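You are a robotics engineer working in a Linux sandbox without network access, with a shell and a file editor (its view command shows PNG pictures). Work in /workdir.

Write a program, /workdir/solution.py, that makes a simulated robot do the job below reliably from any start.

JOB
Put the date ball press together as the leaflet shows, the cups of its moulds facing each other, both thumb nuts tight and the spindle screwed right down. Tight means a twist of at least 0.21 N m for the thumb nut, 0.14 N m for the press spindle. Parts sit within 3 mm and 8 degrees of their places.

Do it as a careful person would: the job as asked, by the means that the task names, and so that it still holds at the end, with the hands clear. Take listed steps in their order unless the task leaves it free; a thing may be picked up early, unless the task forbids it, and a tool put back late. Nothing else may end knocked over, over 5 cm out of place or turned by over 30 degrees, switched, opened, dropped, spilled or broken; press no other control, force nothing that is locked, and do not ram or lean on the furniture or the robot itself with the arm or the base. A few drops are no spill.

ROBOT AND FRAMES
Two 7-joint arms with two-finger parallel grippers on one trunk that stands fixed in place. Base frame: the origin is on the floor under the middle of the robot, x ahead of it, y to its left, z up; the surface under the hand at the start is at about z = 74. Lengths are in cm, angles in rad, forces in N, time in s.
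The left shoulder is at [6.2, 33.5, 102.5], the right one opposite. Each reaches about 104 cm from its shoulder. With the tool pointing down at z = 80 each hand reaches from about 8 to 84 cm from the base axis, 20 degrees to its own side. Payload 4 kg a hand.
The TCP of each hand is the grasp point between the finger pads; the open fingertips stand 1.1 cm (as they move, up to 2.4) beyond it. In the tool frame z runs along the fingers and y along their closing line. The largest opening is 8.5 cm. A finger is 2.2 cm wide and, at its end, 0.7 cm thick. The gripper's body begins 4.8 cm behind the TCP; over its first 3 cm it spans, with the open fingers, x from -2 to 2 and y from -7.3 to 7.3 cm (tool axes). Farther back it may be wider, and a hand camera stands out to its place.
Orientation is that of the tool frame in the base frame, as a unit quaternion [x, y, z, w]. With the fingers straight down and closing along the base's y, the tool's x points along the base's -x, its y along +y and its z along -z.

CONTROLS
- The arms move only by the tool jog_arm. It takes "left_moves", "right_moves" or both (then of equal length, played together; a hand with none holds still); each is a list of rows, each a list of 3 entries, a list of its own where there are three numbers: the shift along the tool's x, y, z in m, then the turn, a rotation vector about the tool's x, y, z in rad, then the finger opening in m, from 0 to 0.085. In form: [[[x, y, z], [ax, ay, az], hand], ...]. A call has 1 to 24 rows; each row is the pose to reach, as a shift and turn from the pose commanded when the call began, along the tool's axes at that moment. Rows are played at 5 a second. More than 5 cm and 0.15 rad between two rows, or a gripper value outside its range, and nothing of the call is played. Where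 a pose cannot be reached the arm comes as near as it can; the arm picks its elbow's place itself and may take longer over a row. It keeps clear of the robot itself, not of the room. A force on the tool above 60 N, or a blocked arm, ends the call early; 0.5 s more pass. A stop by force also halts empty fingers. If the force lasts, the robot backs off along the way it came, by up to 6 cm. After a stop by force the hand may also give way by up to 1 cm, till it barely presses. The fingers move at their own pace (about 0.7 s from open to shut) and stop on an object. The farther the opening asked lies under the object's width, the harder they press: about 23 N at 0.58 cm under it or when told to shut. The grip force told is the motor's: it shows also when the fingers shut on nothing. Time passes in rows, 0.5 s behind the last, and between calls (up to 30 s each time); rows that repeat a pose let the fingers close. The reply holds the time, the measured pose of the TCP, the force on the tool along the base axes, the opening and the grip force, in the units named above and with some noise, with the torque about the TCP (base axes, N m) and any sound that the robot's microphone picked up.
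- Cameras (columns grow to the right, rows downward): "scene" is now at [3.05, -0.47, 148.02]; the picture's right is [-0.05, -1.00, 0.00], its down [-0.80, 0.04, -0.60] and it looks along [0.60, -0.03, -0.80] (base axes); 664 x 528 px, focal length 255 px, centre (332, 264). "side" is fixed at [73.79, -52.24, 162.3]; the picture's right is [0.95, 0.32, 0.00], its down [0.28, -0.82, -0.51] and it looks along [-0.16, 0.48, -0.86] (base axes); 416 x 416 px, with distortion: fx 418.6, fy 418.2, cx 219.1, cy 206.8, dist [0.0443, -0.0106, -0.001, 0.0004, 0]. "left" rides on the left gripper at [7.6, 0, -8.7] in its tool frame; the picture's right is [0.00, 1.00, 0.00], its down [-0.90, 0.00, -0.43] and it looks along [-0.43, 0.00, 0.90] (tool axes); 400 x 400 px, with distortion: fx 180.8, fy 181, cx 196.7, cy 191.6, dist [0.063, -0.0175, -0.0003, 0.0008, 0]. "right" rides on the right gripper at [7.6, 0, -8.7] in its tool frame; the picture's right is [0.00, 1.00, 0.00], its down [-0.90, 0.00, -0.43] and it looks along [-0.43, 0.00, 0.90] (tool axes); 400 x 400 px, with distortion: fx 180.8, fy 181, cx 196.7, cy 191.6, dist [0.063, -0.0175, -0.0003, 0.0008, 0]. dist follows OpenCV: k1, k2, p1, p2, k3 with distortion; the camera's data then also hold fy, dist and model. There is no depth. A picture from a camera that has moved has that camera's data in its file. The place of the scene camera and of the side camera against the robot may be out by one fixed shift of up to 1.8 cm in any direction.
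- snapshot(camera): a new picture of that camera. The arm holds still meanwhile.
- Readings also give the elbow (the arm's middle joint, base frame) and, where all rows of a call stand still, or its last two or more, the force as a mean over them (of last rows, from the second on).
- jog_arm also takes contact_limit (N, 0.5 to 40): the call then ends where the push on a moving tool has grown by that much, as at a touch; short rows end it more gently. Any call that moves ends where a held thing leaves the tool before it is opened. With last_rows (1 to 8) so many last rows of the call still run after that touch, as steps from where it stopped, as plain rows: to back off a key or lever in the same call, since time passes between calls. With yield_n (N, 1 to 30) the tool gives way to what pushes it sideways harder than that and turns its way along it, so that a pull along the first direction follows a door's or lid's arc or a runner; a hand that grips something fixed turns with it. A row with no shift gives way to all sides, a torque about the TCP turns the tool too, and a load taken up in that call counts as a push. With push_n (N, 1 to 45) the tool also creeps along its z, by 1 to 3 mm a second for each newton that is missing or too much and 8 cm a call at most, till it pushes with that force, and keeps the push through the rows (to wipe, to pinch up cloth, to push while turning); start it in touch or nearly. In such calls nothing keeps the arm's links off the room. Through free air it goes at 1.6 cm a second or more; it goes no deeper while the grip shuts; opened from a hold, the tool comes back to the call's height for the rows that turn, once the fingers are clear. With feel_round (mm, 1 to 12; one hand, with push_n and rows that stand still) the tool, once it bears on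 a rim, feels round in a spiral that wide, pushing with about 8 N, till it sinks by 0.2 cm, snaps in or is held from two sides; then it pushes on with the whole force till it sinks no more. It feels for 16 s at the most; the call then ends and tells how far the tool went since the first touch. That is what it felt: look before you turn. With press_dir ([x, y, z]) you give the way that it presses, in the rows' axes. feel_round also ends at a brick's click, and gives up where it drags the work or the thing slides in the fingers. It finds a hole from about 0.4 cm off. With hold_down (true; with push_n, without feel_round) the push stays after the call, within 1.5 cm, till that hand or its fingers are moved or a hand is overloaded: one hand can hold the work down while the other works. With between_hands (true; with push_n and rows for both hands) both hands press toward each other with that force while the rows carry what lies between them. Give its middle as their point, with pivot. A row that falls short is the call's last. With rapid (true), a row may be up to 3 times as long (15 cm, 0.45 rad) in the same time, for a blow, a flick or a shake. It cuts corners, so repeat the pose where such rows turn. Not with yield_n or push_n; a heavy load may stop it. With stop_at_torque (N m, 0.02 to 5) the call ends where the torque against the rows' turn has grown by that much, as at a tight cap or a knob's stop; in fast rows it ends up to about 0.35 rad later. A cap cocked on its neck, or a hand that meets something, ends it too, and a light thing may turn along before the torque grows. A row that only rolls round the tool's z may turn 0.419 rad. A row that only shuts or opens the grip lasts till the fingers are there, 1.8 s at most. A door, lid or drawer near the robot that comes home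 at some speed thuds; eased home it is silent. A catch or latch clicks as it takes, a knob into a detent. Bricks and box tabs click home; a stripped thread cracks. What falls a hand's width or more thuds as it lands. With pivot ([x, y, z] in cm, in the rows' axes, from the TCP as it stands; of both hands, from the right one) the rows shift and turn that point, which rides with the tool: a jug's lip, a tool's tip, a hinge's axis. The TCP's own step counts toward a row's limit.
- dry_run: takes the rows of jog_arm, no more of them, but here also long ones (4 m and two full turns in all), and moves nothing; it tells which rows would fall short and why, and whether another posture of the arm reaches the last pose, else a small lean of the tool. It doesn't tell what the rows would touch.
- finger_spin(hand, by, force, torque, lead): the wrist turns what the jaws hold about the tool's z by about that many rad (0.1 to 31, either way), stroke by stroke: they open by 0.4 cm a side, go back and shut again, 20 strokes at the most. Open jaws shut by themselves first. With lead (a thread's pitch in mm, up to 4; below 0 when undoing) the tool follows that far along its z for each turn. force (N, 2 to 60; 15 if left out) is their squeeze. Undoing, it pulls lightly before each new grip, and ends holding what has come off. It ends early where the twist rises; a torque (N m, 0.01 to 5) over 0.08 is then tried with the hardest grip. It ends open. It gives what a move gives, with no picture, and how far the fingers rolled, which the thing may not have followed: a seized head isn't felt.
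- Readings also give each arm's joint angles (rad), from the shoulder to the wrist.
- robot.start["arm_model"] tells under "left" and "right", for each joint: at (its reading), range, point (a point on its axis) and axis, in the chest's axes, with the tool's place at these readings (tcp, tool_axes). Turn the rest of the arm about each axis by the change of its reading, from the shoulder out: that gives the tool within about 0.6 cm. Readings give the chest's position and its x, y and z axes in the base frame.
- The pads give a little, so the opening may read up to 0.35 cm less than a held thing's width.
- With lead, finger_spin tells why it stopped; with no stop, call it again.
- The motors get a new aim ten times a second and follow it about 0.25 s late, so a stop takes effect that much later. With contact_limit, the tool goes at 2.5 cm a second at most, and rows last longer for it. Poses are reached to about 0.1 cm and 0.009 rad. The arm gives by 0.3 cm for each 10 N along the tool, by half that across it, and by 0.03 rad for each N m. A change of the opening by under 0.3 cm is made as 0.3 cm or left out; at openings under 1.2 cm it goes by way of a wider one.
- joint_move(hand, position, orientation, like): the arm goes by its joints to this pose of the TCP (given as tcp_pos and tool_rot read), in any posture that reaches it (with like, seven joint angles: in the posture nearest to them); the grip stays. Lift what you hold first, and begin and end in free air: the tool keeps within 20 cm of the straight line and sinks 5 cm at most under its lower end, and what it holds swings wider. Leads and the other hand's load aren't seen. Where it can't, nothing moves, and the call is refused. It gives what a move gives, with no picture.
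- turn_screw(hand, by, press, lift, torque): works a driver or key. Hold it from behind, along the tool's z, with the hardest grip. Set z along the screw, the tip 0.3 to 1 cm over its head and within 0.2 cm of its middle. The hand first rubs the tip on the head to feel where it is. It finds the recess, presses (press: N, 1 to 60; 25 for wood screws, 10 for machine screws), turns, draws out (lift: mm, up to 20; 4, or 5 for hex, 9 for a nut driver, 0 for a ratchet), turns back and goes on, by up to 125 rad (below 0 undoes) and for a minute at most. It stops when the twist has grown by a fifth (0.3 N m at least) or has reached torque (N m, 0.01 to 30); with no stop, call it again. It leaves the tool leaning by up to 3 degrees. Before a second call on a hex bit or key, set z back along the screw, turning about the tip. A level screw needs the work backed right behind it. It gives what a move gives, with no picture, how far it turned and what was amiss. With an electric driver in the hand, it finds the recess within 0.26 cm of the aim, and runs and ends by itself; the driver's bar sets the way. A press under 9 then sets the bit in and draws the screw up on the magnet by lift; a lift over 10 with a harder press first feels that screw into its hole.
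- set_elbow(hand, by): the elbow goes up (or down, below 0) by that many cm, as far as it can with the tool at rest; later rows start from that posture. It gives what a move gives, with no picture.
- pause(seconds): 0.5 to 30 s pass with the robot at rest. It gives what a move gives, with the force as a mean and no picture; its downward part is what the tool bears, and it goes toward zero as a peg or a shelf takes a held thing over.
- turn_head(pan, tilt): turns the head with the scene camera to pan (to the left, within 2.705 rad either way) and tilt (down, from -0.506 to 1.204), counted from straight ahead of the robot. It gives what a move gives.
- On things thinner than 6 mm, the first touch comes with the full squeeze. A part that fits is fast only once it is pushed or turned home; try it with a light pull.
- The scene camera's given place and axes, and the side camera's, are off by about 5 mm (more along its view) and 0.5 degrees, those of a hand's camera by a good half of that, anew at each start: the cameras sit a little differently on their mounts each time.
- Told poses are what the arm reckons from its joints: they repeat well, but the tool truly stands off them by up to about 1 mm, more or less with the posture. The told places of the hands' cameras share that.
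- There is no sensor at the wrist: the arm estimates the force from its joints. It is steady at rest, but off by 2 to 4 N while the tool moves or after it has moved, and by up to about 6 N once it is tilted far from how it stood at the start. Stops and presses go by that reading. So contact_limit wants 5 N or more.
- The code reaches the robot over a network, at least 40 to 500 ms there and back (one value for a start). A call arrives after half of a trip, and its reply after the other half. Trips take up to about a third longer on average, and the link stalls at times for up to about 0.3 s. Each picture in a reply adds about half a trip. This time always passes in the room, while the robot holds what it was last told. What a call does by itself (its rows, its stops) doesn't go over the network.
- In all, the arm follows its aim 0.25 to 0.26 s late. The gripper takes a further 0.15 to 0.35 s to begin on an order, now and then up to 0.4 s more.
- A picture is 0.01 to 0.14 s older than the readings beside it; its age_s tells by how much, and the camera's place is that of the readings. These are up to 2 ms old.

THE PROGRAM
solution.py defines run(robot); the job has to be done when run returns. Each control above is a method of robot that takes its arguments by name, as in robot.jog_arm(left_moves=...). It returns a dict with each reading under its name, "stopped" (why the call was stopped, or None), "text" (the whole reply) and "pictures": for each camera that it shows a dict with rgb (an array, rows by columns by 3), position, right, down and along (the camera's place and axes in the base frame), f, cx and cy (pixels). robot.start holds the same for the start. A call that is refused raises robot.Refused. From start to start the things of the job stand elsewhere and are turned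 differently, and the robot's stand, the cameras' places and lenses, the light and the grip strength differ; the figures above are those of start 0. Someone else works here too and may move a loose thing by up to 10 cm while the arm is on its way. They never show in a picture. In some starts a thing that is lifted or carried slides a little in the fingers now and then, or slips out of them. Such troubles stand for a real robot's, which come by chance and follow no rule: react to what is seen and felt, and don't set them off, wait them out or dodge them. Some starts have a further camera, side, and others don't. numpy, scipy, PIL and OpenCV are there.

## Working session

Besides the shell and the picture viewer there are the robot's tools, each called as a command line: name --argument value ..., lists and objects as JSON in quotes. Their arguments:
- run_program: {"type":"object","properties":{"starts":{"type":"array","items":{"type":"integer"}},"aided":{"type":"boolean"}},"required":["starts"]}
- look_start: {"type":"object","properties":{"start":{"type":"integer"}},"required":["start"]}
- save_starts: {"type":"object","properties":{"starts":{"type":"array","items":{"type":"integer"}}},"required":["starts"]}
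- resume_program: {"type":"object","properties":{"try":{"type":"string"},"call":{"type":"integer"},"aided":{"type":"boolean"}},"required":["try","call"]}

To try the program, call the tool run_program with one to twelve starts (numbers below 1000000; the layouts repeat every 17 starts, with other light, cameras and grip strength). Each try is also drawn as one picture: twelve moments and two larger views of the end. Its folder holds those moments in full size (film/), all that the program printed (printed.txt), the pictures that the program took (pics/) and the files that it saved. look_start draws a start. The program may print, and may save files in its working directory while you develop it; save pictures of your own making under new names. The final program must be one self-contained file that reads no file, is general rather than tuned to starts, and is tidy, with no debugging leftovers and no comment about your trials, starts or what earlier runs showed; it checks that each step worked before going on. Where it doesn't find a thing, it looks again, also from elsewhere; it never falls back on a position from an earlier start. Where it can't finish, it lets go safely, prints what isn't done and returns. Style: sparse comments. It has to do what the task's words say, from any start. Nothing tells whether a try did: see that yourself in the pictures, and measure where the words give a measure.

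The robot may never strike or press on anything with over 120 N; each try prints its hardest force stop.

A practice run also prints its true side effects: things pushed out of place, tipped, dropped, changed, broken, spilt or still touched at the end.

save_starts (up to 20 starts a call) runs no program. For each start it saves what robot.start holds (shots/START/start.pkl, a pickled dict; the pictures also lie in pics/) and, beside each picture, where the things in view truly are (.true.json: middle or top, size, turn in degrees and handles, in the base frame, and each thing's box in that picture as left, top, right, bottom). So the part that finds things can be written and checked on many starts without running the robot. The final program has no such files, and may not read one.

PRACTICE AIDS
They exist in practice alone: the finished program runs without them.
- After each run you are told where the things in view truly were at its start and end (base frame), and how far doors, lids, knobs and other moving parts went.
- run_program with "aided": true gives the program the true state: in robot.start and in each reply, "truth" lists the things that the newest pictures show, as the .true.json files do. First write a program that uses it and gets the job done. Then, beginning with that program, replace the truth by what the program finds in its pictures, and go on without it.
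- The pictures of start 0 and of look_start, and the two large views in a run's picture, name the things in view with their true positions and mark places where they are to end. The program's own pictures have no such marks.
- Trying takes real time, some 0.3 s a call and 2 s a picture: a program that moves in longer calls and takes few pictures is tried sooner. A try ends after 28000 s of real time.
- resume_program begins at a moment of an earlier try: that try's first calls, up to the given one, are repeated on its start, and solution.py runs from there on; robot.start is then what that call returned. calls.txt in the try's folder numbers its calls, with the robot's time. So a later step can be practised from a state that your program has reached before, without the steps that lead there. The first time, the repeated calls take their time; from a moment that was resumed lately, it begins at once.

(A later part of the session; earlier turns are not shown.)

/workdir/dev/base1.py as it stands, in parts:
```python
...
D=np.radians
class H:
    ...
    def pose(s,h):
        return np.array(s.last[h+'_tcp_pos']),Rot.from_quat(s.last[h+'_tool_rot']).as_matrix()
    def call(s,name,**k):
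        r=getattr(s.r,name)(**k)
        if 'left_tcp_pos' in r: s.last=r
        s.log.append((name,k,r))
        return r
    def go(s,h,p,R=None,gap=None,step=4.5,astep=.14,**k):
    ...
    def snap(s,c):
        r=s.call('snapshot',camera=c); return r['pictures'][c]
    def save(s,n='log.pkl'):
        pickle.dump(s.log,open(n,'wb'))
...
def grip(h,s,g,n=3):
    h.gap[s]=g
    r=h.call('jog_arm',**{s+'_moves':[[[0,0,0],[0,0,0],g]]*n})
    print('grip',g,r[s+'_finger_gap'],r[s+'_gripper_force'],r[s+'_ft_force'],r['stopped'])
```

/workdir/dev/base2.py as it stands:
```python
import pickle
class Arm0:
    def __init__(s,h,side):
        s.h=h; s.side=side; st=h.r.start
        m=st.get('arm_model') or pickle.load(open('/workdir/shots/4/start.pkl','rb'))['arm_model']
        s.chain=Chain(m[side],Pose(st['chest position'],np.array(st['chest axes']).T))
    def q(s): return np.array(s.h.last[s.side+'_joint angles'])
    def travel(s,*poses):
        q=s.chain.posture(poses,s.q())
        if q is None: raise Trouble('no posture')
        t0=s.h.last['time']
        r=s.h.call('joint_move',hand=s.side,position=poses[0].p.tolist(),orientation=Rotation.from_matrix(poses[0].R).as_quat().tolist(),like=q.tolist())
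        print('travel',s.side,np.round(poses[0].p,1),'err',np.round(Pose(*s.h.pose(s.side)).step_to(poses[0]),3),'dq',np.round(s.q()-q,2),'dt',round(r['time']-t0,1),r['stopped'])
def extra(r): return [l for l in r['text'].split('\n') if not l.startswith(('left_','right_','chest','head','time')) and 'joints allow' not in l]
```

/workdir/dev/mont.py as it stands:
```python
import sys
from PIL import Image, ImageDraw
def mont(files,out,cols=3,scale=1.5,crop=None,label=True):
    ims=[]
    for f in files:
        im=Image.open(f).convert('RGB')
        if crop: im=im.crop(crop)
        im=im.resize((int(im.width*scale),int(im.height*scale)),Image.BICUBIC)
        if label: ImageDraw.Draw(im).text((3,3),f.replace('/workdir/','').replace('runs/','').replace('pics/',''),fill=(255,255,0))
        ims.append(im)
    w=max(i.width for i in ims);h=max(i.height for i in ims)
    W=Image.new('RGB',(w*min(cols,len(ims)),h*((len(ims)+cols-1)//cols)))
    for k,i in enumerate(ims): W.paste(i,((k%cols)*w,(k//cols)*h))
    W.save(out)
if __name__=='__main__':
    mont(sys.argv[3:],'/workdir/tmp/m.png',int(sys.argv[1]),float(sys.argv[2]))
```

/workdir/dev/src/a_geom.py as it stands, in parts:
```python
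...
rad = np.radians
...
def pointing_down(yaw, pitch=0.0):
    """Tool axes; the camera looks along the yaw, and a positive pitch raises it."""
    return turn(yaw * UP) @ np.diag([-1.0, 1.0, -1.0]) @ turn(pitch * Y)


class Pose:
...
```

resume_program --try "010_start4" --call 74 --aided true

```text
start 4: the program ran to its end; ended at 169 s after 24 calls; force stops 0; side effects: press bridge is still touched; picture: runs/011_start4/film.png
truly, at the start (base frame, cm): press base middle [62.6, -5.0, 80.1], turned 74.0 degrees; lower mould middle [50.0, 25.0, 75.8], turned -9.0 degrees; upper mould middle [66.2, 24.3, 76.2], turned -98.0 degrees; bridge bar middle [78.5, 16.0, 75.8], turned -94.0 degrees; coil spring middle [50.6, -25.6, 75.2], turned 0.0 degrees; coil spring middle [75.8, -32.0, 76.2], turned 70.0 degrees; thumb nut middle [60.5, -23.3, 75.7], turned 23.0 degrees; thumb nut middle [64.7, -38.5, 74.9], turned 13.0 degrees; press spindle middle [57.0, -29.0, 78.3], turned 90.0 degrees; peg board middle [64.5, -29.0, 75.6], turned -90.0 degrees; mould board middle [65.9, 24.4, 74.5], turned -98.0 degrees
truly, at the end (base frame, cm): press base middle [48.8, -0.5, 80.1], turned 90.0 degrees; lower mould middle [48.7, -0.5, 76.9], turned 90.0 degrees; upper mould middle [48.7, -0.5, 81.6], turned -90.0 degrees; bridge bar middle [48.7, -0.5, 89.5], turned -90.0 degrees; coil spring middle [48.9, -8.4, 79.2], turned 0.0 degrees; coil spring middle [48.8, 7.3, 79.2], turned 150.0 degrees; thumb nut middle [60.5, -23.3, 75.7], turned 24.0 degrees; thumb nut middle [64.7, -38.5, 74.9], turned 13.0 degrees; press spindle middle [57.0, -29.0, 78.3], turned 90.0 degrees; peg board middle [64.5, -29.0, 75.6], turned -90.0 degrees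; mould board middle [65.9, 24.4, 74.5], turned -98.0 degrees

travel right [48.8  7.3 92. ] err [ 0.     0.    -0.01   0.     0.004  0.002] dq [-0.   -0.   -0.    0.    0.01 -0.   -0.01] dt 4.6 None
go right [48.8  7.3 90.5] err [ 0.03 -0.03 -0.02] [ 0.     0.006 -0.002] stop None F [0.5, 0.5, 1.2] M [-0.32, 0.13, 0.04] t 130.4
go right [48.8  7.3 82. ] err [-0.04 -0.01  6.68] [ 0.     0.006 -0.002] stop stopped in row 6 (right hand): the force on the tool changed by as much as was asked; the commanded pose now lies on the row's line, as far along as the tool got F [-0.1, -0.3, 2.0] M [-0.1, 0.11, 0.09] t 132.4
grip 0.035 3.48 0.0 [0.1, 0.0, 0.7] None
go right [48.8  7.3 93. ] err [-0.01  0.04  0.06] [ 0.    -0.006  0.006] stop None F [0.0, 0.4, 1.2] M [-0.04, -0.19, 0.13] t 135.2
travel right [ 45. -35. 100.] err [ 0.04   0.01  -0.02  -0.001 -0.002  0.   ] dq [-0. -0.  0.  0. -0.  0. -0.] dt 3.5 None
travel left [48.7 -0.6 92. ] err [-0.05   0.01  -0.01   0.004 -0.003  0.   ] dq [ 0.   -0.    0.01 -0.   -0.02 -0.    0.01] dt 3.2 None
go left [48.7  -0.55 89.5 ] err [-0.07  0.07 -0.1 ] [ 0.007 -0.003  0.003] stop None F [-2.4, -0.3, -2.7] M [-0.13, -0.2, 0.07] t 143.1
go left [48.7  -0.55 81.  ] err [ 0.04 -0.07  1.97] [-0.001 -0.003  0.   ] stop stopped in row 19 (left hand): the force on the tool changed by as much as was asked; the commanded pose now lies on the row's line, as far along as the tool got F [-0.5, -1.4, 1.1] M [0.32, 0.06, -0.07] t 147.8
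grip 0.07 7.04 0.0 [-0.6, -1.7, 0.8] None
go left [48.7  -0.55 94.  ] err [-0.03  0.01  0.05] [-0.003 -0.004  0.   ] stop None F [-0.8, -1.8, 0.8] M [0.24, 0.0, -0.01] t 151.0
grip 0.05 5.04 0.1 [-1.1, -1.6, 1.1] None
travel left [76.4 16.1 89.5] err [-0.024 -0.004  0.084 -0.002 -0.001 -0.   ] dq [ 0.01 -0.    0.04 -0.   -0.03 -0.01  0.01] dt 2.9 None
go left [77.99 16.02 77.78] err [ 0.02 -0.    0.07] [ 0.002 -0.002  0.   ] stop None F [-1.4, -1.9, -0.1] M [0.2, -0.09, 0.07] t 160.9
grip 0.0 3.08 38.0 [0.5, -1.4, 3.4] None
go left [76.08 16.16 91.44] err [-0.1  -0.03 -0.4 ] [-0.003  0.007 -0.001] stop None F [-0.5, -1.3, -1.1] M [0.2, 0.04, -0.04] t 164.5
travel left [48.7 -0.6 92. ] err [ 0.02   0.03  -0.05   0.001  0.001  0.003] dq [ 0. -0.  0.  0. -0.  0.  0.] dt 3.0 None
   TRUE press base [48.8, -0.5, 80.1] 90.0 0 [74.0, 86.3]
   TRUE upper mould [48.7, -0.5, 81.6] -90.0 0 [80.4, 82.9]
   TRUE bridge bar [48.7, -0.5, 89.5] -90.0 14 [87.9, 91.0]
   TRUE coil spring [48.9, -8.4, 79.2] 0.0 0 [78.0, 80.4]
   TRUE coil spring [48.8, 7.3, 79.2] 150.0 0 [78.0, 80.4]
```

```bash
cd /workdir; head -5 runs/011_start4/printed.txt | cut -c1-150; python3 -c "
import pickle
L=pickle.load(open('runs/011_start4/log.pkl','rb'))
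for n,k,r in L[:9]:
    print(n,r['right_tcp_pos'],r['right_finger_gap'],r['right_gripper_force'],[(o['centre'],o['tilt']) for o in r.get('truth',[]) if o['name']=='coil spring'],[l[:60] for l in r['text'].split('\n') if not l.startswith(('left','right','chest','head'))])
"; tail -1 runs/011_start4/calls.txt;  python3 dev/mont.py 4 1.5 $(ls runs/011_start4/pics/*_left.png | tail -1)
```

```text
grip 0.035 3.52 0.1 [-0.3, -0.1, 0.1] None
travel right [61.3 -3.  92.2] err [-0.03  -0.03  -0.01  -0.001  0.001 -0.003] dq [ 0.01 -0.01  0.03  0.   -0.03 -0.01  0.02] dt 4.7 None
go right [61.3 -3.  77.5] err [-0.07 -0.03  0.  ] [ 0.     0.    -0.003] stop None F [0.8, 1.2, 0.1] M [-0.33, 0.08, 0.07] t 121.2
grip 0.0 0.0 27.8 [1.0, 1.3, 0.3] None
go right [61.3 -3.  92.2] err [0.05 0.05 0.04] [ 0.001 -0.001 -0.003] stop None F [0.0, 0.5, 1.5] M [-0.16, 0.12, 0.0] t 124.8
jog_arm [48.81, 7.29, 92.02] 3.52 0.1 [([48.9, -8.4, 79.2], 0), ([48.8, 7.3, 79.2], 0)] ['time: 114.7']
joint_move [61.33, -2.97, 92.21] 3.52 0.1 [([48.9, -8.4, 79.2], 0), ([48.8, 7.3, 79.2], 0)] ['time: 119.4']
jog_arm [61.23, -3.03, 77.5] 3.52 0.0 [([48.9, -8.4, 79.2], 0), ([48.8, 7.3, 79.2], 0)] ['time: 121.2']
jog_arm [61.23, -3.04, 77.48] 0.0 27.8 [([48.9, -8.4, 79.2], 0), ([48.8, 7.3, 79.2], 0)] ['time: 123.0']
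jog_arm [61.35, -2.95, 92.24] 0.0 27.2 [([48.9, -8.4, 79.2], 0), ([48.8, 7.3, 79.2], 0)] ['time: 124.8']
joint_move [48.8, 7.3, 92.01] 0.0 27.5 [([48.9, -8.4, 79.2], 0), ([48.8, 7.3, 79.2], 0)] ['time: 129.4']
jog_arm [48.83, 7.27, 90.48] 0.0 27.8 [([48.9, -8.4, 79.2], 0), ([48.8, 7.3, 79.2], 0)] ['time: 130.4']
jog_arm [48.76, 7.29, 88.68] 0.0 26.7 [([48.9, -8.4, 79.2], 0), ([48.8, 7.3, 79.2], 0)] ['time: 132.4', 'stopped in row 6 (right hand): the force on the tool changed']
jog_arm [48.76, 7.3, 88.68] 3.48 0.0 [([48.9, -8.4, 79.2], 0), ([48.8, 7.3, 79.2], 0)] ['time: 134.2']
98 168.3 s snapshot
```

View /workdir/tmp/m.png

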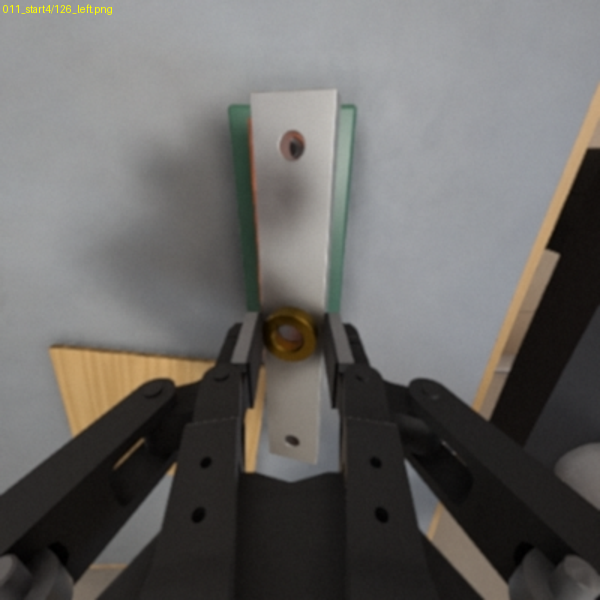

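```bash
cd /workdir; cat >> dev/base2.py <<'EOF'
def truth(h,name,near=None):
    r=h.call('snapshot',camera='side')
    c=[o for o in r['truth'] if o['name']==name]
    if near is not None: c.sort(key=lambda o:np.linalg.norm(np.array(o['centre'][:2])-near[:2]))
    print('   TRUE',name,c[0]['centre'],c[0]['yaw'],c[0]['tilt']); return c[0]
def rep(r,s): print('  ',extra(r),r[s+'_tcp_pos'],'gap',r[s+'_finger_gap'],'F',r[s+'_ft_force'],'M',r[s+'_moment'],'q7',r[s+'_joint angles'][6],'t',r['time'])
EOF
cat > dev/e9.py <<'EOF'
def run(robot):
    h=H(robot); h.gap['left']=0.0; h.gap['right']=.045
    L=Arm0(h,'left'); Rr=Arm0(h,'right')
    R=pointing_down(D(90))
    L.travel(Pose([42,30,88],R))
    h.go('left',[42,30,75],R,step=.5,contact_limit=6)
    grip(h,'left',.05)
    h.go('left',[42,30,82],R)
    o=truth(h,'bridge bar'); c=np.array(o['centre']); R=pointing_down(D(o['yaw']%180))
    h.go('left',c+[0,0,4],R)
    h.go('left',c+[0,0,1.6],R)
    grip(h,'left',0.)
    h.go('left',c+[0,0,16],R)
    R=pointing_down(D(90));P=np.array([48.8,-.5,0])
    L.travel(Pose(P+[0,0,92],R))
    h.go('left',P+[0,0,90],R)
    h.snap('left')
    o=truth(h,'bridge bar'); P[:2]+=[48.8,-.5]-np.array(o['centre'][:2])
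    r=h.go('left',P+[0,0,85],R,step=.4,contact_limit=6)
    if h.pose('left')[0][2]>87.5:
        r=h.call('jog_arm',left_moves=[[[0,0,0],[0,0,0],0]]*4,push_n=8,feel_round=3)
        rep(r,'left')
    grip(h,'left',.05)
    h.go('left',P+[0,0,94],R)
    h.snap('left')
    truth(h,'bridge bar')
    L.travel(Pose([45,35,100],pointing_down(D(30))))
    R=pointing_down(D(-100))
    c=np.array(truth(h,'thumb nut',np.array([60,-23]))['centre'])
    grip(h,'right',.045,1)
    Rr.travel(Pose(c+[0,0,12],R))
    h.go('right',c+[0,0,2.1],R)
    grip(h,'right',0.)
    h.go('right',c+[0,0,16],R)
    P=np.array([48.8,-8.3,0])
    Rr.travel(Pose(P+[0,0,92],R))
    h.go('right',P+[0,0,90.3],R)
    h.snap('right')
    o=truth(h,'thumb nut',P)
    h.save()
EOF
cat dev/src/a_geom.py dev/kin.py dev/base1.py dev/base2.py dev/e9.py > solution.py
```

```text
(no output)
```

resume_program --try "011_start4" --call 98 --aided true

```text
start 4: the program ran to its end; ended at 245 s after 41 calls; force stops 0; side effects: press nut0 is still touched; picture: runs/012_start4/film.png
truly, at the start (base frame, cm): press base middle [62.6, -5.0, 80.1], turned 74.0 degrees; lower mould middle [50.0, 25.0, 75.8], turned -9.0 degrees; upper mould middle [66.2, 24.3, 76.2], turned -98.0 degrees; bridge bar middle [78.5, 16.0, 75.8], turned -94.0 degrees; coil spring middle [50.6, -25.6, 75.2], turned 0.0 degrees; coil spring middle [75.8, -32.0, 76.2], turned 70.0 degrees; thumb nut middle [60.5, -23.3, 75.7], turned 23.0 degrees; thumb nut middle [64.7, -38.5, 74.9], turned 13.0 degrees; press spindle middle [57.0, -29.0, 78.3], turned 90.0 degrees; peg board middle [64.5, -29.0, 75.6], turned -90.0 degrees; mould board middle [65.9, 24.4, 74.5], turned -98.0 degrees
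truly, at the end (base frame, cm): press base middle [48.8, -0.5, 80.1], turned 90.0 degrees; lower mould middle [48.7, -0.5, 76.9], turned 90.0 degrees; upper mould middle [48.7, -0.5, 81.6], turned -90.0 degrees; bridge bar middle [39.2, 29.8, 75.5], turned -88.0 degrees; coil spring middle [48.9, -8.4, 79.2], turned 0.0 degrees; coil spring middle [48.8, 7.3, 79.2], turned 150.0 degrees; thumb nut middle [48.9, -8.3, 88.2], turned 23.0 degrees; thumb nut middle [64.7, -38.5, 74.9], turned 13.0 degrees; press spindle middle [57.0, -29.0, 78.3], turned 90.0 degrees; peg board middle [64.5, -29.0, 75.6], turned -90.0 degrees; mould board middle [65.9, 24.4, 74.5], turned -98.0 degrees; leaflet middle [91.8, -13.8, 87.3], turned -89.0 degrees
 commanded pose now lies on the row's line, as far along as the tool got F [1.7, -0.3, -0.1] M [0.06, 0.32, -0.07] t 178.0
grip 0.05 5.04 0.0 [1.6, -0.2, 2.1] None
go left [42 30 82] err [-0.01  0.01  0.02] [-0.001 -0.001 -0.003] stop None F [-1.1, -0.3, 0.3] M [0.1, -0.09, -0.1] t 180.8
   TRUE bridge bar [42.0, 30.0, 75.1] -90.0 0
go left [42.  30.  79.1] err [ 0.01  0.03 -0.08] [0.004 0.001 0.   ] stop None F [1.0, -0.5, 0.9] M [-0.03, 0.24, -0.05] t 182.3
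go left [42.  30.  76.7] err [-0.03  0.02  0.05] [0.004 0.001 0.   ] stop None F [-1.3, -0.6, 1.6] M [0.01, -0.01, -0.14] t 183.5
grip 0.0 3.0 37.9 [-0.4, -1.4, 1.3] None
go left [42.  30.  91.1] err [ 0.04  0.02 -2.6 ] [ 0.004 -0.004  0.   ] stop stopped in row 4 (left hand): the held thing left the tool; the commanded pose is now the measured one F [0.6, -1.9, 0.8] M [0.24, 0.21, -0.08] t 187.0
travel left [48.8 -0.5 92. ] err [-0.01   0.04   0.04  -0.    -0.003 -0.003] dq [-0.  0. -0. -0. -0.  0. -0.] dt 2.8 None
go left [48.8 -0.5 90. ] err [0.04 0.   0.06] [-0.001 -0.004 -0.006] stop None F [-0.4, 0.3, 0.4] M [-0.11, -0.04, -0.05] t 190.9
   TRUE bridge bar [39.2, 29.8, 75.5] -88.0 90
go left [ 58.4 -30.8  85. ] err [-3.45  8.63  0.87] [-0.041 -0.035  0.   ] stop None F [0.2, -0.1, 2.0] M [0.01, 0.16, 0.0] t 217.0
grip 0.05 5.0 0.0 [0.1, 0.0, 2.0] None
go left [ 58.4 -30.8  94. ] err [-3.44  8.57 -7.99] [-0.042 -0.037  0.001] stop None F [0.5, -0.3, 0.9] M [0.06, 0.21, -0.03] t 220.4
   TRUE bridge bar [39.2, 29.8, 75.5] -88.0 90
travel left [ 45.  35. 100.] err [-0.02   0.01  -0.04  -0.006 -0.002 -0.005] dq [ 0.01  0.    0.   -0.    0.01  0.   -0.01] dt 7.2 None
   TRUE thumb nut [60.5, -23.3, 75.7] 24.0 0
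grip 0.045 4.48 0.0 [-0.2, 0.6, 1.0] None
travel right [ 60.5 -23.3  87.7] err [-0.02   0.     0.02  -0.003  0.003 -0.003] dq [ 0.01 -0.01  0.03  0.   -0.02 -0.01  0.02] dt 5.6 None
go right [ 60.5 -23.3  77.8] err [-0.09 -0.04  0.06] [-0.007  0.005 -0.005] stop None F [0.6, 1.0, 1.8] M [-0.44, 0.07, 0.13] t 236.8
grip 0.0 2.76 37.5 [0.7, 0.9, 1.9] None
go right [ 60.5 -23.3  91.7] err [-0.01 -0.05  0.  ] [0.004 0.001 0.003] stop None F [-0.3, -0.5, 0.3] M [0.02, -0.14, 0.06] t 240.4
travel right [48.8 -8.3 92. ] err [ 0.06  -0.04  -0.01  -0.004 -0.001 -0.003] dq [-0.01  0.   -0.01  0.    0.01 -0.   -0.  ] dt 2.0 None
go right [48.8 -8.3 90.3] err [ 0.01 -0.05 -0.07] [-0.006  0.    -0.005] stop None F [-0.1, -0.1, -0.3] M [0.04, -0.13, 0.16] t 243.4
   TRUE thumb nut [48.9, -8.3, 88.2] 23.0 0
```

```bash
cd /workdir
sed -n 99,110p runs/012_start4/calls.txt
cat > dev/e10.py <<'EOF'
def run(robot):
    h=H(robot); h.gap['left']=0.0; h.gap['right']=.045
    L=Arm0(h,'left'); Rr=Arm0(h,'right')
    R=pointing_down(D(90));P=np.array([48.8,-.5,0])
    r=h.go('left',[42,30,91],R)
    if r['stopped']: return
    L.travel(Pose(P+[0,0,92],R))
    h.go('left',P+[0,0,90],R)
    h.snap('left')
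    o=truth(h,'bridge bar')
    if o['centre'][2]<86: return
    P[:2]+=[48.8,-.5]-np.array(o['centre'][:2])
    r=h.go('left',P+[0,0,85],R,step=.4,contact_limit=6)
    if h.pose('left')[0][2]>87.5:
        r=h.call('jog_arm',left_moves=[[[0,0,0],[0,0,0],0]]*4,push_n=8,feel_round=3)
        rep(r,'left')
    grip(h,'left',.05)
    h.go('left',P+[0,0,94],R)
    h.snap('left')
    truth(h,'bridge bar')
    L.travel(Pose([45,35,100],pointing_down(D(30))))
    R=pointing_down(D(-100))
    c=np.array(truth(h,'thumb nut',np.array([60,-23]))['centre'])
    grip(h,'right',.045,1)
    Rr.travel(Pose(c+[0,0,12],R))
    h.go('right',c+[0,0,2.1],R)
    grip(h,'right',0.)
    h.go('right',c+[0,0,16],R)
    P=np.array([48.8,-8.3,0])
    Rr.travel(Pose(P+[0,0,92],R))
    h.go('right',P+[0,0,90.3],R)
    h.snap('right')
    o=truth(h,'thumb nut',P)
    h.save()
EOF
cat dev/src/a_geom.py dev/kin.py dev/base1.py dev/base2.py dev/e10.py > solution.py
```

```text
99 172.7 s joint_move
100 178.0 s jog_arm
101 179.8 s jog_arm
102 180.8 s jog_arm
103 181.2 s snapshot
104 182.3 s jog_arm
105 183.5 s jog_arm
106 185.5 s jog_arm
107 187.0 s jog_arm
108 189.8 s joint_move
109 190.9 s jog_arm
110 191.2 s snapshot
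```

resume_program --try "012_start4" --call 106 --aided true

```text
start 4: the program ran to its end; ended at 192 s after 5 calls; force stops 0; side effects: none; picture: runs/013_start4/film.png
truly, at the start (base frame, cm): press base middle [62.6, -5.0, 80.1], turned 74.0 degrees; lower mould middle [50.0, 25.0, 75.8], turned -9.0 degrees; upper mould middle [66.2, 24.3, 76.2], turned -98.0 degrees; bridge bar middle [78.5, 16.0, 75.8], turned -94.0 degrees; coil spring middle [50.6, -25.6, 75.2], turned 0.0 degrees; coil spring middle [75.8, -32.0, 76.2], turned 70.0 degrees; thumb nut middle [60.5, -23.3, 75.7], turned 23.0 degrees; thumb nut middle [64.7, -38.5, 74.9], turned 13.0 degrees; press spindle middle [57.0, -29.0, 78.3], turned 90.0 degrees; peg board middle [64.5, -29.0, 75.6], turned -90.0 degrees; mould board middle [65.9, 24.4, 74.5], turned -98.0 degrees
truly, at the end (base frame, cm): press base middle [48.8, -0.5, 80.1], turned 90.0 degrees; lower mould middle [48.7, -0.5, 76.9], turned 90.0 degrees; upper mould middle [48.7, -0.5, 81.6], turned -90.0 degrees; bridge bar middle [42.7, 27.3, 75.1], turned -92.0 degrees; coil spring middle [48.9, -8.4, 79.2], turned 0.0 degrees; coil spring middle [48.8, 7.3, 79.2], turned 150.0 degrees; thumb nut middle [60.5, -23.3, 75.7], turned 24.0 degrees; thumb nut middle [64.7, -38.5, 74.9], turned 13.0 degrees; press spindle middle [57.0, -29.0, 78.3], turned 90.0 degrees; peg board middle [64.5, -29.0, 75.6], turned -90.0 degrees; mould board middle [65.9, 24.4, 74.5], turned -98.0 degrees; leaflet middle [91.8, -13.8, 87.3], turned -89.0 degrees
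go left [42 30 91] err [-0.04 -0.02  0.03] [-0.003  0.     0.   ] stop None F [0.6, -0.9, -1.3] M [0.04, 0.17, -0.03] t 187.2
travel left [48.8 -0.5 92. ] err [ 3.92e+00 -2.61e+01  2.80e-01  7.00e-03  1.00e-03  1.10e-02] dq [-0.63 -0.3  -0.04  0.54 -0.11 -0.26  0.49] dt 1.8 stopped (left hand): the held thing left the tool; the commanded pose is now the measured one
go left [48.8 -0.5 90. ] err [ 0.01  0.33 -0.19] [0.006 0.003 0.003] stop None F [-1.3, -0.2, 0.2] M [-0.02, -0.1, -0.06] t 191.1
   TRUE bridge bar [42.7, 27.3, 75.1] -92.0 0
```

```bash
cd /workdir; python3 - <<'EOF'
s=open('dev/e10.py').read()
a=s.index("    r=h.go('left',[42,30,91],R)"); b=s.index("    P[:2]+=")
s=s[:a]+"""    for i in range(4):
        o=truth(h,'bridge bar'); c=np.array(o['centre']); Rg=pointing_down(D(o['yaw']%180))
        if o['tilt']>5: return
        grip(h,'left',.05,1)
        L.travel(Pose(c+[0,0,16],Rg))
        h.go('left',c+[0,0,1.6],Rg)
        grip(h,'left',0.)
        h.go('left',c+[0,0,16],Rg)
        L.travel(Pose(P+[0,0,92],R))
        h.go('left',P+[0,0,90],R)
        h.snap('left')
        o=truth(h,'bridge bar')
        if o['centre'][2]>86: break
"""+s[b:]
open('dev/e10.py','w').write(s)
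EOF
cat dev/src/a_geom.py dev/kin.py dev/base1.py dev/base2.py dev/e10.py > solution.py; tail -1 runs/013_start4/calls.txt
```

```text
111 191.9 s snapshot
```

resume_program --try "013_start4" --call 108 --aided true

```text
start 4: the program ran to its end; ended at 247 s after 36 calls; force stops 0; side effects: press nut0 is still touched; picture: runs/014_start4/film.png
truly, at the start (base frame, cm): press base middle [62.6, -5.0, 80.1], turned 74.0 degrees; lower mould middle [50.0, 25.0, 75.8], turned -9.0 degrees; upper mould middle [66.2, 24.3, 76.2], turned -98.0 degrees; bridge bar middle [78.5, 16.0, 75.8], turned -94.0 degrees; coil spring middle [50.6, -25.6, 75.2], turned 0.0 degrees; coil spring middle [75.8, -32.0, 76.2], turned 70.0 degrees; thumb nut middle [60.5, -23.3, 75.7], turned 23.0 degrees; thumb nut middle [64.7, -38.5, 74.9], turned 13.0 degrees; press spindle middle [57.0, -29.0, 78.3], turned 90.0 degrees; peg board middle [64.5, -29.0, 75.6], turned -90.0 degrees; mould board middle [65.9, 24.4, 74.5], turned -98.0 degrees
truly, at the end (base frame, cm): press base middle [48.8, -0.5, 80.1], turned 90.0 degrees; lower mould middle [48.7, -0.5, 76.9], turned 90.0 degrees; upper mould middle [48.7, -0.5, 81.6], turned -90.0 degrees; bridge bar middle [48.8, -0.5, 84.9], turned -90.0 degrees; coil spring middle [48.8, 7.3, 79.2], turned 150.0 degrees; thumb nut middle [48.9, -8.2, 88.3], turned 23.0 degrees; thumb nut middle [64.7, -38.5, 74.9], turned 14.0 degrees; press spindle middle [57.0, -29.0, 78.3], turned 90.0 degrees; peg board middle [64.5, -29.0, 75.6], turned -90.0 degrees; mould board middle [65.9, 24.4, 74.5], turned -98.0 degrees; leaflet middle [91.8, -13.8, 87.3], turned -89.0 degrees

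go left [48.8 -0.5 90. ] err [-0.05 -0.04  0.02] [ 0.003 -0.    -0.001] stop None F [-0.9, 0.3, -1.0] M [-0.04, -0.16, -0.05] t 203.1
   TRUE bridge bar [48.8, -0.5, 84.9] -91.0 0
   TRUE bridge bar [48.8, -0.5, 84.9] -91.0 0
grip 0.05 5.0 0.0 [-0.7, 0.3, -1.2] None
travel left [ 48.8  -0.5 100.9] err [ 0.02  -0.01  -0.1    0.003  0.003 -0.002] dq [ 0.   -0.01  0.01  0.   -0.01 -0.01  0.  ] dt 1.8 None
go left [48.8 -0.5 86.5] err [-0.07  0.05 -0.11] [0.003 0.003 0.   ] stop None F [-1.4, 0.6, 1.4] M [-0.1, -0.22, -0.04] t 209.8
grip 0.0 3.0 37.7 [-1.1, 1.0, 1.7] None
go left [ 48.8  -0.5 100.9] err [-0.06  0.    0.03] [ 0.     0.003 -0.002] stop None F [-2.7, -2.9, -1.5] M [0.34, -0.29, -0.07] t 213.6
travel left [48.8 -0.5 92. ] err [-0.02  -0.03   0.05  -0.001 -0.004  0.001] dq [-0.    0.   -0.01 -0.    0.    0.   -0.  ] dt 1.6 None
go left [48.8 -0.5 90. ] err [-0.03 -0.09  0.11] [-0.    -0.008 -0.001] stop None F [-0.8, -0.5, -1.8] M [0.17, -0.04, -0.08] t 216.2
   TRUE bridge bar [48.8, -0.6, 88.5] -90.0 1
go left [48.8 -0.4 85. ] err [0.05 0.   1.38] [-0.004  0.001 -0.003] stop stopped in row 12 (left hand): the force on the tool changed by as much as was asked; the commanded pose now lies on the row's line, as far along as the tool got F [0.0, 1.4, -1.1] M [-0.22, 0.19, -0.04] t 220.3
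grip 0.05 4.96 0.1 [0.0, 0.8, 0.8] None
go left [48.8 -0.4 94. ] err [ 0.08 -0.03  0.03] [0.001 0.004 0.006] stop None F [-0.1, -0.9, 1.9] M [0.11, 0.19, -0.12] t 223.6
   TRUE bridge bar [48.8, -0.5, 84.9] -90.0 0
travel left [ 45.  35. 100.] err [-0.03  -0.02  -0.01  -0.005  0.003 -0.   ] dq [-0.   -0.   -0.01  0.    0.01 -0.   -0.01] dt 7.4 None
   TRUE thumb nut [60.5, -23.3, 75.7] 24.0 0
grip 0.045 4.48 0.1 [0.4, -0.6, 0.5] None
travel right [ 60.5 -23.3  87.7] err [-0.05  -0.03   0.    -0.002 -0.001  0.002] dq [ 0.02 -0.01  0.04 -0.   -0.03 -0.01  0.02] dt 5.6 None
go right [ 60.5 -23.3  77.8] err [-0.05  0.03 -0.09] [ 0.002  0.004 -0.002] stop None F [0.3, 1.2, 0.1] M [-0.08, 0.03, 0.05] t 239.7
grip 0.0 2.72 37.5 [0.5, 1.1, 0.8] None
go right [ 60.5 -23.3  91.7] err [-0.07  0.09  0.11] [-0.006  0.     0.   ] stop None F [-0.7, -0.3, -0.7] M [0.03, -0.2, 0.17] t 243.3
travel right [48.8 -8.3 92. ] err [ 0.02  0.   -0.03  0.    0.   -0.  ] dq [ 0.   -0.    0.01  0.   -0.   -0.    0.  ] dt 2.1 None
go right [48.8 -8.3 90.3] err [ 0.06  0.02 -0.06] [0. 0. 0.] stop None F [-1.1, -0.2, 0.7] M [-0.24, -0.11, 0.21] t 246.4
   TRUE thumb nut [48.9, -8.2, 88.3] 23.0 0
```

```bash
cd /workdir; cat > dev/e11.py <<'EOF'
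def run(robot):
    h=H(robot); h.gap['left']=0.05; h.gap['right']=0.0
    R=pointing_down(D(-100)); P=np.array([48.8,-8.3,0])
    h.go('right',P+[0,0,89.6],R)
    r=h.go('right',P+[0,0,87.5],R,step=.15,contact_limit=5)
    truth(h,'thumb nut',P)
    h.snap('right')
    for by in (3,6,6):
        r=h.call('finger_spin',hand='right',by=by,force=15,torque=.27,lead=1.25); rep(r,'right')
        truth(h,'thumb nut',P)
    h.snap('right')
    h.save()
EOF
cat dev/src/a_geom.py dev/kin.py dev/base1.py dev/base2.py dev/e11.py > solution.py; tail -1 runs/014_start4/calls.txt
```

```text
144 247.2 s snapshot
```

resume_program --try "014_start4" --call 144 --aided true

```text
start 4: the program ran to its end; ended at 327 s after 11 calls; force stops 0; side effects: none; picture: runs/015_start4/film.png
truly, at the start (base frame, cm): press base middle [62.6, -5.0, 80.1], turned 74.0 degrees; lower mould middle [50.0, 25.0, 75.8], turned -9.0 degrees; upper mould middle [66.2, 24.3, 76.2], turned -98.0 degrees; bridge bar middle [78.5, 16.0, 75.8], turned -94.0 degrees; coil spring middle [50.6, -25.6, 75.2], turned 0.0 degrees; coil spring middle [75.8, -32.0, 76.2], turned 70.0 degrees; thumb nut middle [60.5, -23.3, 75.7], turned 23.0 degrees; thumb nut middle [64.7, -38.5, 74.9], turned 13.0 degrees; press spindle middle [57.0, -29.0, 78.3], turned 90.0 degrees; peg board middle [64.5, -29.0, 75.6], turned -90.0 degrees; mould board middle [65.9, 24.4, 74.5], turned -98.0 degrees
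truly, at the end (base frame, cm): press base middle [48.8, -0.5, 80.1], turned 90.0 degrees; lower mould middle [48.7, -0.5, 76.9], turned 90.0 degrees; upper mould middle [48.7, -0.5, 81.6], turned -90.0 degrees; bridge bar middle [48.8, -0.5, 84.9], turned -90.0 degrees; coil spring middle [48.9, 7.3, 79.2], turned 150.0 degrees; thumb nut middle [48.8, -8.3, 86.5], turned -128.0 degrees; thumb nut middle [64.7, -38.5, 74.9], turned 14.0 degrees; press spindle middle [57.0, -29.0, 78.3], turned 90.0 degrees; peg board middle [64.5, -29.0, 75.6], turned -90.0 degrees; mould board middle [65.9, 24.4, 74.5], turned -98.0 degrees; leaflet middle [91.8, -13.8, 87.3], turned -89.0 degrees
go right [48.8 -8.3 89.6] err [-0.06 -0.06 -0.05] [0. 0. 0.] stop None F [-0.6, 0.3, 0.3] M [-0.21, -0.03, 0.18] t 248.4
go right [48.8 -8.3 87.5] err [-0.08 -0.02  1.39] [0. 0. 0.] stop stopped in row 8 (right hand): the force on the tool changed by as much as was asked; the commanded pose now lies on the row's line, as far along as the tool got F [-1.3, 0.1, 0.7] M [-0.04, 0.1, 0.0] t 250.7
   TRUE thumb nut [48.9, -8.4, 86.9] 12.0 0
   ['fingers rolled: 3.002', 'strokes: 2'] [48.65, -8.26, 88.88] gap 3.92 F [0.5, 0.4, 1.8] M [0.0, 0.0, 0.1] q7 -1.941 t 260.8
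   TRUE thumb nut [48.8, -8.3, 86.7] -160.0 0
   ['fingers rolled: 6.004', 'strokes: 3'] [48.66, -8.29, 88.78] gap 3.92 F [0.6, -1.7, -0.2] M [0.32, 0.34, -0.05] q7 -1.655 t 293.2
   TRUE thumb nut [48.8, -8.3, 86.6] -144.0 0
   ['fingers rolled: 6.004', 'strokes: 4'] [48.66, -8.28, 88.74] gap 3.92 F [0.2, -1.2, 0.3] M [0.04, 0.12, 0.16] q7 -1.374 t 326.2
   TRUE thumb nut [48.8, -8.3, 86.5] -128.0 0
```

```bash
cd /workdir; cat > dev/e12.py <<'EOF'
def run(robot):
    h=H(robot); h.gap['left']=0.05; h.gap['right']=0.039
    L=Arm0(h,'left'); Rr=Arm0(h,'right')
    P=np.array([48.8,-8.3,0])
    h.go('right',P+[0,0,88.3])
    for by in (14,8,8):
        r=h.call('finger_spin',hand='right',by=by,force=15,torque=.27,lead=1.25); rep(r,'right')
        truth(h,'thumb nut',P)
        if r['stopped']: break
    truth(h,'press base')
    h.go('right',P+[0,0,95],gap=.07)
    c=np.array([57,-29,80.7])
    R=pointing_down(D(-120))
    Rr.travel(Pose(c+[0,0,12],R))
    h.snap('right')
    h.go('right',c+[0,0,1.3],R)
    h.snap('right')
    grip(h,'right',0.)
    h.go('right',c+[0,0,14],R)
    P=np.array([48.8,-.5,0])
    Rr.travel(Pose(P+[0,0,95],R))
    h.go('right',P+[0,0,93.6],R)
    h.snap('right')
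    truth(h,'press spindle')
    h.save()
EOF
cat dev/src/a_geom.py dev/kin.py dev/base1.py dev/base2.py dev/e12.py > solution.py; tail -1 runs/015_start4/calls.txt
```

```text
155 327.0 s snapshot
```

resume_program --try "015_start4" --call 155 --aided true

```text
start 4: the program ran to its end; ended at 485 s after 19 calls; force stops 0; side effects: press screw is still touched; picture: runs/016_start4/film.png
truly, at the start (base frame, cm): press base middle [62.6, -5.0, 80.1], turned 74.0 degrees; lower mould middle [50.0, 25.0, 75.8], turned -9.0 degrees; upper mould middle [66.2, 24.3, 76.2], turned -98.0 degrees; bridge bar middle [78.5, 16.0, 75.8], turned -94.0 degrees; coil spring middle [50.6, -25.6, 75.2], turned 0.0 degrees; coil spring middle [75.8, -32.0, 76.2], turned 70.0 degrees; thumb nut middle [60.5, -23.3, 75.7], turned 23.0 degrees; thumb nut middle [64.7, -38.5, 74.9], turned 13.0 degrees; press spindle middle [57.0, -29.0, 78.3], turned 90.0 degrees; peg board middle [64.5, -29.0, 75.6], turned -90.0 degrees; mould board middle [65.9, 24.4, 74.5], turned -98.0 degrees
truly, at the end (base frame, cm): press base middle [48.8, -0.5, 80.1], turned 90.0 degrees; lower mould middle [48.7, -0.5, 76.9], turned 90.0 degrees; upper mould middle [48.7, -0.5, 81.6], turned -90.0 degrees; bridge bar middle [48.8, -0.6, 84.9], turned -91.0 degrees; coil spring middle [48.9, 7.3, 79.2], turned 150.0 degrees; thumb nut middle [48.8, -8.3, 85.9], turned -172.0 degrees; thumb nut middle [64.7, -38.5, 74.9], turned 14.0 degrees; press spindle middle [48.8, -0.6, 89.9], turned 90.0 degrees; mould board middle [65.9, 24.4, 74.5], turned -98.0 degrees; peg board middle [64.5, -29.0, 75.6], turned -90.0 degrees
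go right [48.8 -8.3 88.3] err [ 0.01  0.01 -0.08] [-0.001  0.003 -0.   ] stop None F [-0.2, -0.9, 0.6] M [-0.01, -0.01, 0.06] t 328.1
   ['fingers rolled: 13.998', 'strokes: 6'] [48.65, -8.31, 87.86] gap 3.88 F [-0.1, -0.5, 0.6] M [0.06, -0.13, -0.03] q7 -2.562 t 390.5
   TRUE thumb nut [48.8, -8.3, 86.2] 151.0 0
   ['fingers rolled: 7.994', 'strokes: 4'] [48.7, -8.29, 87.6] gap 3.88 F [-0.8, -1.7, 1.1] M [0.25, -0.1, -0.01] q7 -1.377 t 435.9
   TRUE thumb nut [48.8, -8.3, 86.0] 52.0 0
   ['fingers rolled: 3.735', 'strokes: 4', 'stopped: the twist at the wrist rose to the torque asked for'] [48.68, -8.28, 87.61] gap 3.88 F [-0.9, -0.3, 1.3] M [-0.08, -0.33, -0.04] q7 -1.365 t 464.7
   TRUE thumb nut [48.8, -8.3, 85.9] -172.0 0
   TRUE press base [48.8, -0.5, 80.1] 90.0 0
go right [48.8 -8.3 95. ] err [ 0.   -0.08  0.03] [0. 0. 0.] stop None F [-1.4, -0.9, 1.2] M [0.05, -0.32, -0.05] t 467.4
travel right [ 57.  -29.   92.7] err [ 0.    -0.02  -0.02   0.001 -0.002  0.002] dq [ 0.01 -0.    0.02 -0.   -0.02 -0.    0.01] dt 6.9 None
go right [ 57. -29.  82.] err [ 0.05  0.04 -0.04] [-0.001  0.002  0.   ] stop None F [-1.5, -0.4, 1.0] M [-0.08, -0.2, -0.05] t 476.1
grip 0.0 4.56 37.5 [-1.6, -0.7, 0.0] None
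go right [ 57.  -29.   94.7] err [-0.11 -0.08 -0.04] [ 0.001 -0.002  0.007] stop None F [0.5, -0.5, 0.0] M [-0.19, 0.05, 0.06] t 480.1
travel right [48.8 -0.5 95. ] err [ 0.01  -0.04   0.05  -0.     0.004 -0.007] dq [ 0.01 -0.    0.02  0.   -0.01 -0.01  0.01] dt 2.7 None
go right [48.8 -0.5 93.6] err [ 0.   -0.09  0.06] [-0.     0.004 -0.002] stop None F [-1.4, -1.3, 0.5] M [-0.01, -0.16, -0.02] t 483.9
   TRUE press spindle [48.8, -0.6, 89.9] 90.0 1
```

```bash
cd /workdir
cat > dev/e13.py <<'EOF'
import time
def run(robot):
    h=H(robot); h.gap['left']=0.05; h.gap['right']=0.0
    L=Arm0(h,'left'); Rr=Arm0(h,'right')
    P=np.array([48.8,-.5,0]);R=pointing_down(D(-120))
    t=time.time()
    h.go('right',P+[0,0.05,93.1],R)
    h.go('right',P+[0,0.05,91],R,step=.15,contact_limit=5)
    print('real',time.time()-t);t=time.time()
    truth(h,'press spindle')
    print('real',time.time()-t);t=time.time()
    r=h.call('finger_spin',hand='right',by=12.57,force=15,torque=.2,lead=2); rep(r,'right')
    print('real',time.time()-t);t=time.time()
    truth(h,'press spindle')
    h.snap('right')
    h.go('right',P+[0,0,99],gap=.045)
    R=pointing_down(D(-90),D(18)); c=np.array([64.7,-38.5,74.95])
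    Rr.travel(Pose([60,-30,99],R))
    h.go('right',c-R[:,2]*12,R)
    h.go('right',c-R[:,2]*2.3,R)
    h.snap('right')
    grip(h,'right',0.)
    h.go('right',c+[0,0,20],R)
    R=pointing_down(D(-90));P=np.array([48.8,7.3,0])
    Rr.travel(Pose([50,-20,99],R))
    Rr.travel(Pose(P+[0,0,99],R))
    h.go('right',P+[0,0,90.5],R)
    h.snap('right')
    o=truth(h,'thumb nut',P)
    print('real',time.time()-t);t=time.time()
    if o['centre'][2]<86: return
    P[:2]+=P[:2]-o['centre'][:2]
    for off in (.35,.25,.15,0):
        h.go('right',P+[off,0,90.3],R)
        h.go('right',P+[off,0,89.8],R)
        h.go('right',P+[off,0,88],R,step=.15,contact_limit=5)
        o=truth(h,'thumb nut',P)
        if o['centre'][2]<86.95: break
    h.save()
EOF
cat dev/src/a_geom.py dev/kin.py dev/base1.py dev/base2.py dev/e13.py > solution.py; tail -1 runs/016_start4/calls.txt
```

```text
174 484.7 s snapshot
```

resume_program --try "016_start4" --call 174 --aided true

```text
start 4: the program ran to its end; ended at 592 s after 34 calls; force stops 0; side effects: press nut1 is still touched; picture: runs/017_start4/film.png
truly, at the start (base frame, cm): press base middle [62.6, -5.0, 80.1], turned 74.0 degrees; lower mould middle [50.0, 25.0, 75.8], turned -9.0 degrees; upper mould middle [66.2, 24.3, 76.2], turned -98.0 degrees; bridge bar middle [78.5, 16.0, 75.8], turned -94.0 degrees; coil spring middle [50.6, -25.6, 75.2], turned 0.0 degrees; coil spring middle [75.8, -32.0, 76.2], turned 70.0 degrees; thumb nut middle [60.5, -23.3, 75.7], turned 23.0 degrees; thumb nut middle [64.7, -38.5, 74.9], turned 13.0 degrees; press spindle middle [57.0, -29.0, 78.3], turned 90.0 degrees; peg board middle [64.5, -29.0, 75.6], turned -90.0 degrees; mould board middle [65.9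, 24.4, 74.5], turned -98.0 degrees
truly, at the end (base frame, cm): press base middle [48.8, -0.5, 80.1], turned 90.0 degrees; lower mould middle [48.7, -0.5, 76.9], turned 90.0 degrees; upper mould middle [48.7, -0.5, 81.6], turned -90.0 degrees; bridge bar middle [48.8, -0.6, 84.9], turned -91.0 degrees; coil spring middle [48.9, 7.3, 79.2], turned 150.0 degrees; thumb nut middle [48.8, -8.3, 85.9], turned -171.0 degrees; thumb nut middle [48.8, 7.3, 86.7], turned 23.0 degrees; press spindle middle [48.8, -0.6, 87.0], turned 90.0 degrees; mould board middle [65.9, 24.4, 74.5], turned -98.0 degrees; peg board middle [64.5, -29.0, 75.6], turned -90.0 degrees
 0.1, 1.5] M [-0.02, 0.02, 0.04] t 572.4
   TRUE thumb nut [48.9, 7.4, 88.1] 23.0 1
real 29.1989803314209
go right [49.05  7.2  90.3 ] err [-0.05 -0.06 -0.12] [0.001 0.001 0.003] stop None F [0.3, 0.1, 0.8] M [-0.09, 0.1, 0.09] t 574.4
go right [49.05  7.2  89.8 ] err [0.07 0.06 0.01] [ 0.001 -0.001  0.003] stop None F [-0.3, -1.0, 0.7] M [-0.09, 0.1, 0.02] t 575.5
go right [49.05  7.2  88.  ] err [0.   0.04 1.46] [ 0.001 -0.001  0.003] stop stopped in row 7 (right hand): the force on the tool changed by as much as was asked; the commanded pose now lies on the row's line, as far along as the tool got F [-0.5, -1.3, 1.2] M [-0.15, 0.03, 0.0] t 577.7
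   TRUE thumb nut [49.1, 7.3, 87.0] 24.0 1
go right [48.95  7.2  90.3 ] err [-0.02  0.    0.  ] [-0.007  0.001 -0.006] stop None F [-0.6, -0.4, 0.7] M [-0.09, -0.1, 0.14] t 579.2
go right [48.95  7.2  89.8 ] err [-0.01 -0.01 -0.01] [0.001 0.001 0.003] stop None F [-0.9, -0.7, 1.6] M [0.0, 0.15, 0.04] t 580.2
go right [48.95  7.2  88.  ] err [ 0.08 -0.03  1.42] [0.001 0.001 0.003] stop stopped in row 6 (right hand): the force on the tool changed by as much as was asked; the commanded pose now lies on the row's line, as far along as the tool got F [-1.3, -1.7, 2.6] M [0.06, -0.08, 0.04] t 582.2
   TRUE thumb nut [49.1, 7.2, 87.0] 24.0 1
go right [48.85  7.2  90.3 ] err [-0.04  0.   -0.01] [-0.     0.003 -0.006] stop None F [-1.4, -1.6, 0.6] M [0.1, -0.06, -0.11] t 583.7
go right [48.85  7.2  89.8 ] err [-0.02 -0.01  0.07] [ 0.    -0.008  0.003] stop None F [-1.2, 0.2, 2.5] M [-0.16, -0.2, -0.02] t 584.6
go right [48.85  7.2  88.  ] err [-0.03  0.04  1.36] [0.001 0.001 0.003] stop stopped in row 7 (right hand): the force on the tool changed by as much as was asked; the commanded pose now lies on the row's line, as far along as the tool got F [-2.2, 0.0, 2.4] M [-0.22, -0.22, 0.1] t 586.9
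   TRUE thumb nut [48.9, 7.3, 87.0] 24.0 1
go right [48.7  7.2 90.3] err [ 0.06 -0.07  0.  ] [0.001 0.001 0.003] stop None F [-1.8, -0.6, 0.6] M [0.02, -0.21, -0.06] t 588.4
go right [48.7  7.2 89.8] err [-0.05 -0.03 -0.03] [ 0.001  0.001 -0.006] stop None F [-1.1, -0.6, 1.7] M [-0.01, -0.13, 0.14] t 589.4
go right [48.7  7.2 88. ] err [0.01 0.01 1.08] [ 0.003  0.    -0.006] stop stopped in row 6 (right hand): the force on the tool changed by as much as was asked; the commanded pose now lies on the row's line, as far along as the tool got F [-1.5, -1.0, 2.5] M [-0.08, -0.15, 0.01] t 591.5
   TRUE thumb nut [48.8, 7.3, 86.7] 23.0 0
```

```bash
cd /workdir; cut -c1-130 runs/017_start4/printed.txt | head -14
```

```text
go right [48.8  -0.45 93.1 ] err [ 0.03  0.04 -0.04] [-0.     0.004 -0.003] stop None F [-1.8, -0.7, 0.2] M [-0.11, -0.23, 0.12] t
go right [48.8  -0.45 91.  ] err [-0.11 -0.09  0.03] [-0.004 -0.005 -0.002] stop stopped in row 14 (right hand): the force on the 
real 8.862739324569702
   TRUE press spindle [48.8, -0.6, 87.3] 90.0 0
real 1.3870198726654053
   ['fingers rolled: 12.566', 'strokes: 5'] [48.68, -0.56, 90.77] gap 6.72 F [-1.9, -1.2, 1.7] M [0.12, -0.28, 0.01] q7 -2.48 t 54
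real 86.89391899108887
   TRUE press spindle [48.8, -0.6, 87.0] 90.0 0
go right [48.8 -0.5 99. ] err [-0.04  0.   -0.01] [-0.001 -0.003  0.   ] stop None F [-0.7, 0.0, 0.1] M [0.06, -0.09, -0.05] t 544
travel right [ 60. -30.  99.] err [ 0.04  -0.07   0.04   0.002 -0.003 -0.002] dq [ 0.01 -0.    0.02 -0.   -0.01  0.    0.01] dt 12
go right [ 64.7  -42.21  86.36] err [ 0.06 -0.07 -0.  ] [ 0.001 -0.003  0.001] stop None F [-1.7, -0.2, 1.2] M [-0.46, -0.34, -0.1
go right [ 64.7  -39.21  77.14] err [-0.04  0.05  0.05] [-0.     0.002 -0.004] stop None F [-1.3, 0.6, 1.9] M [-0.28, -0.08, 0.23]
grip 0.0 2.6 38.1 [-1.3, 0.2, 1.7] None
go right [ 64.7  -38.5   94.95] err [-0.01 -0.01 -0.06] [ 0.001 -0.     0.001] stop None F [-0.9, 0.0, 0.4] M [-0.32, -0.18, 0.12]
```

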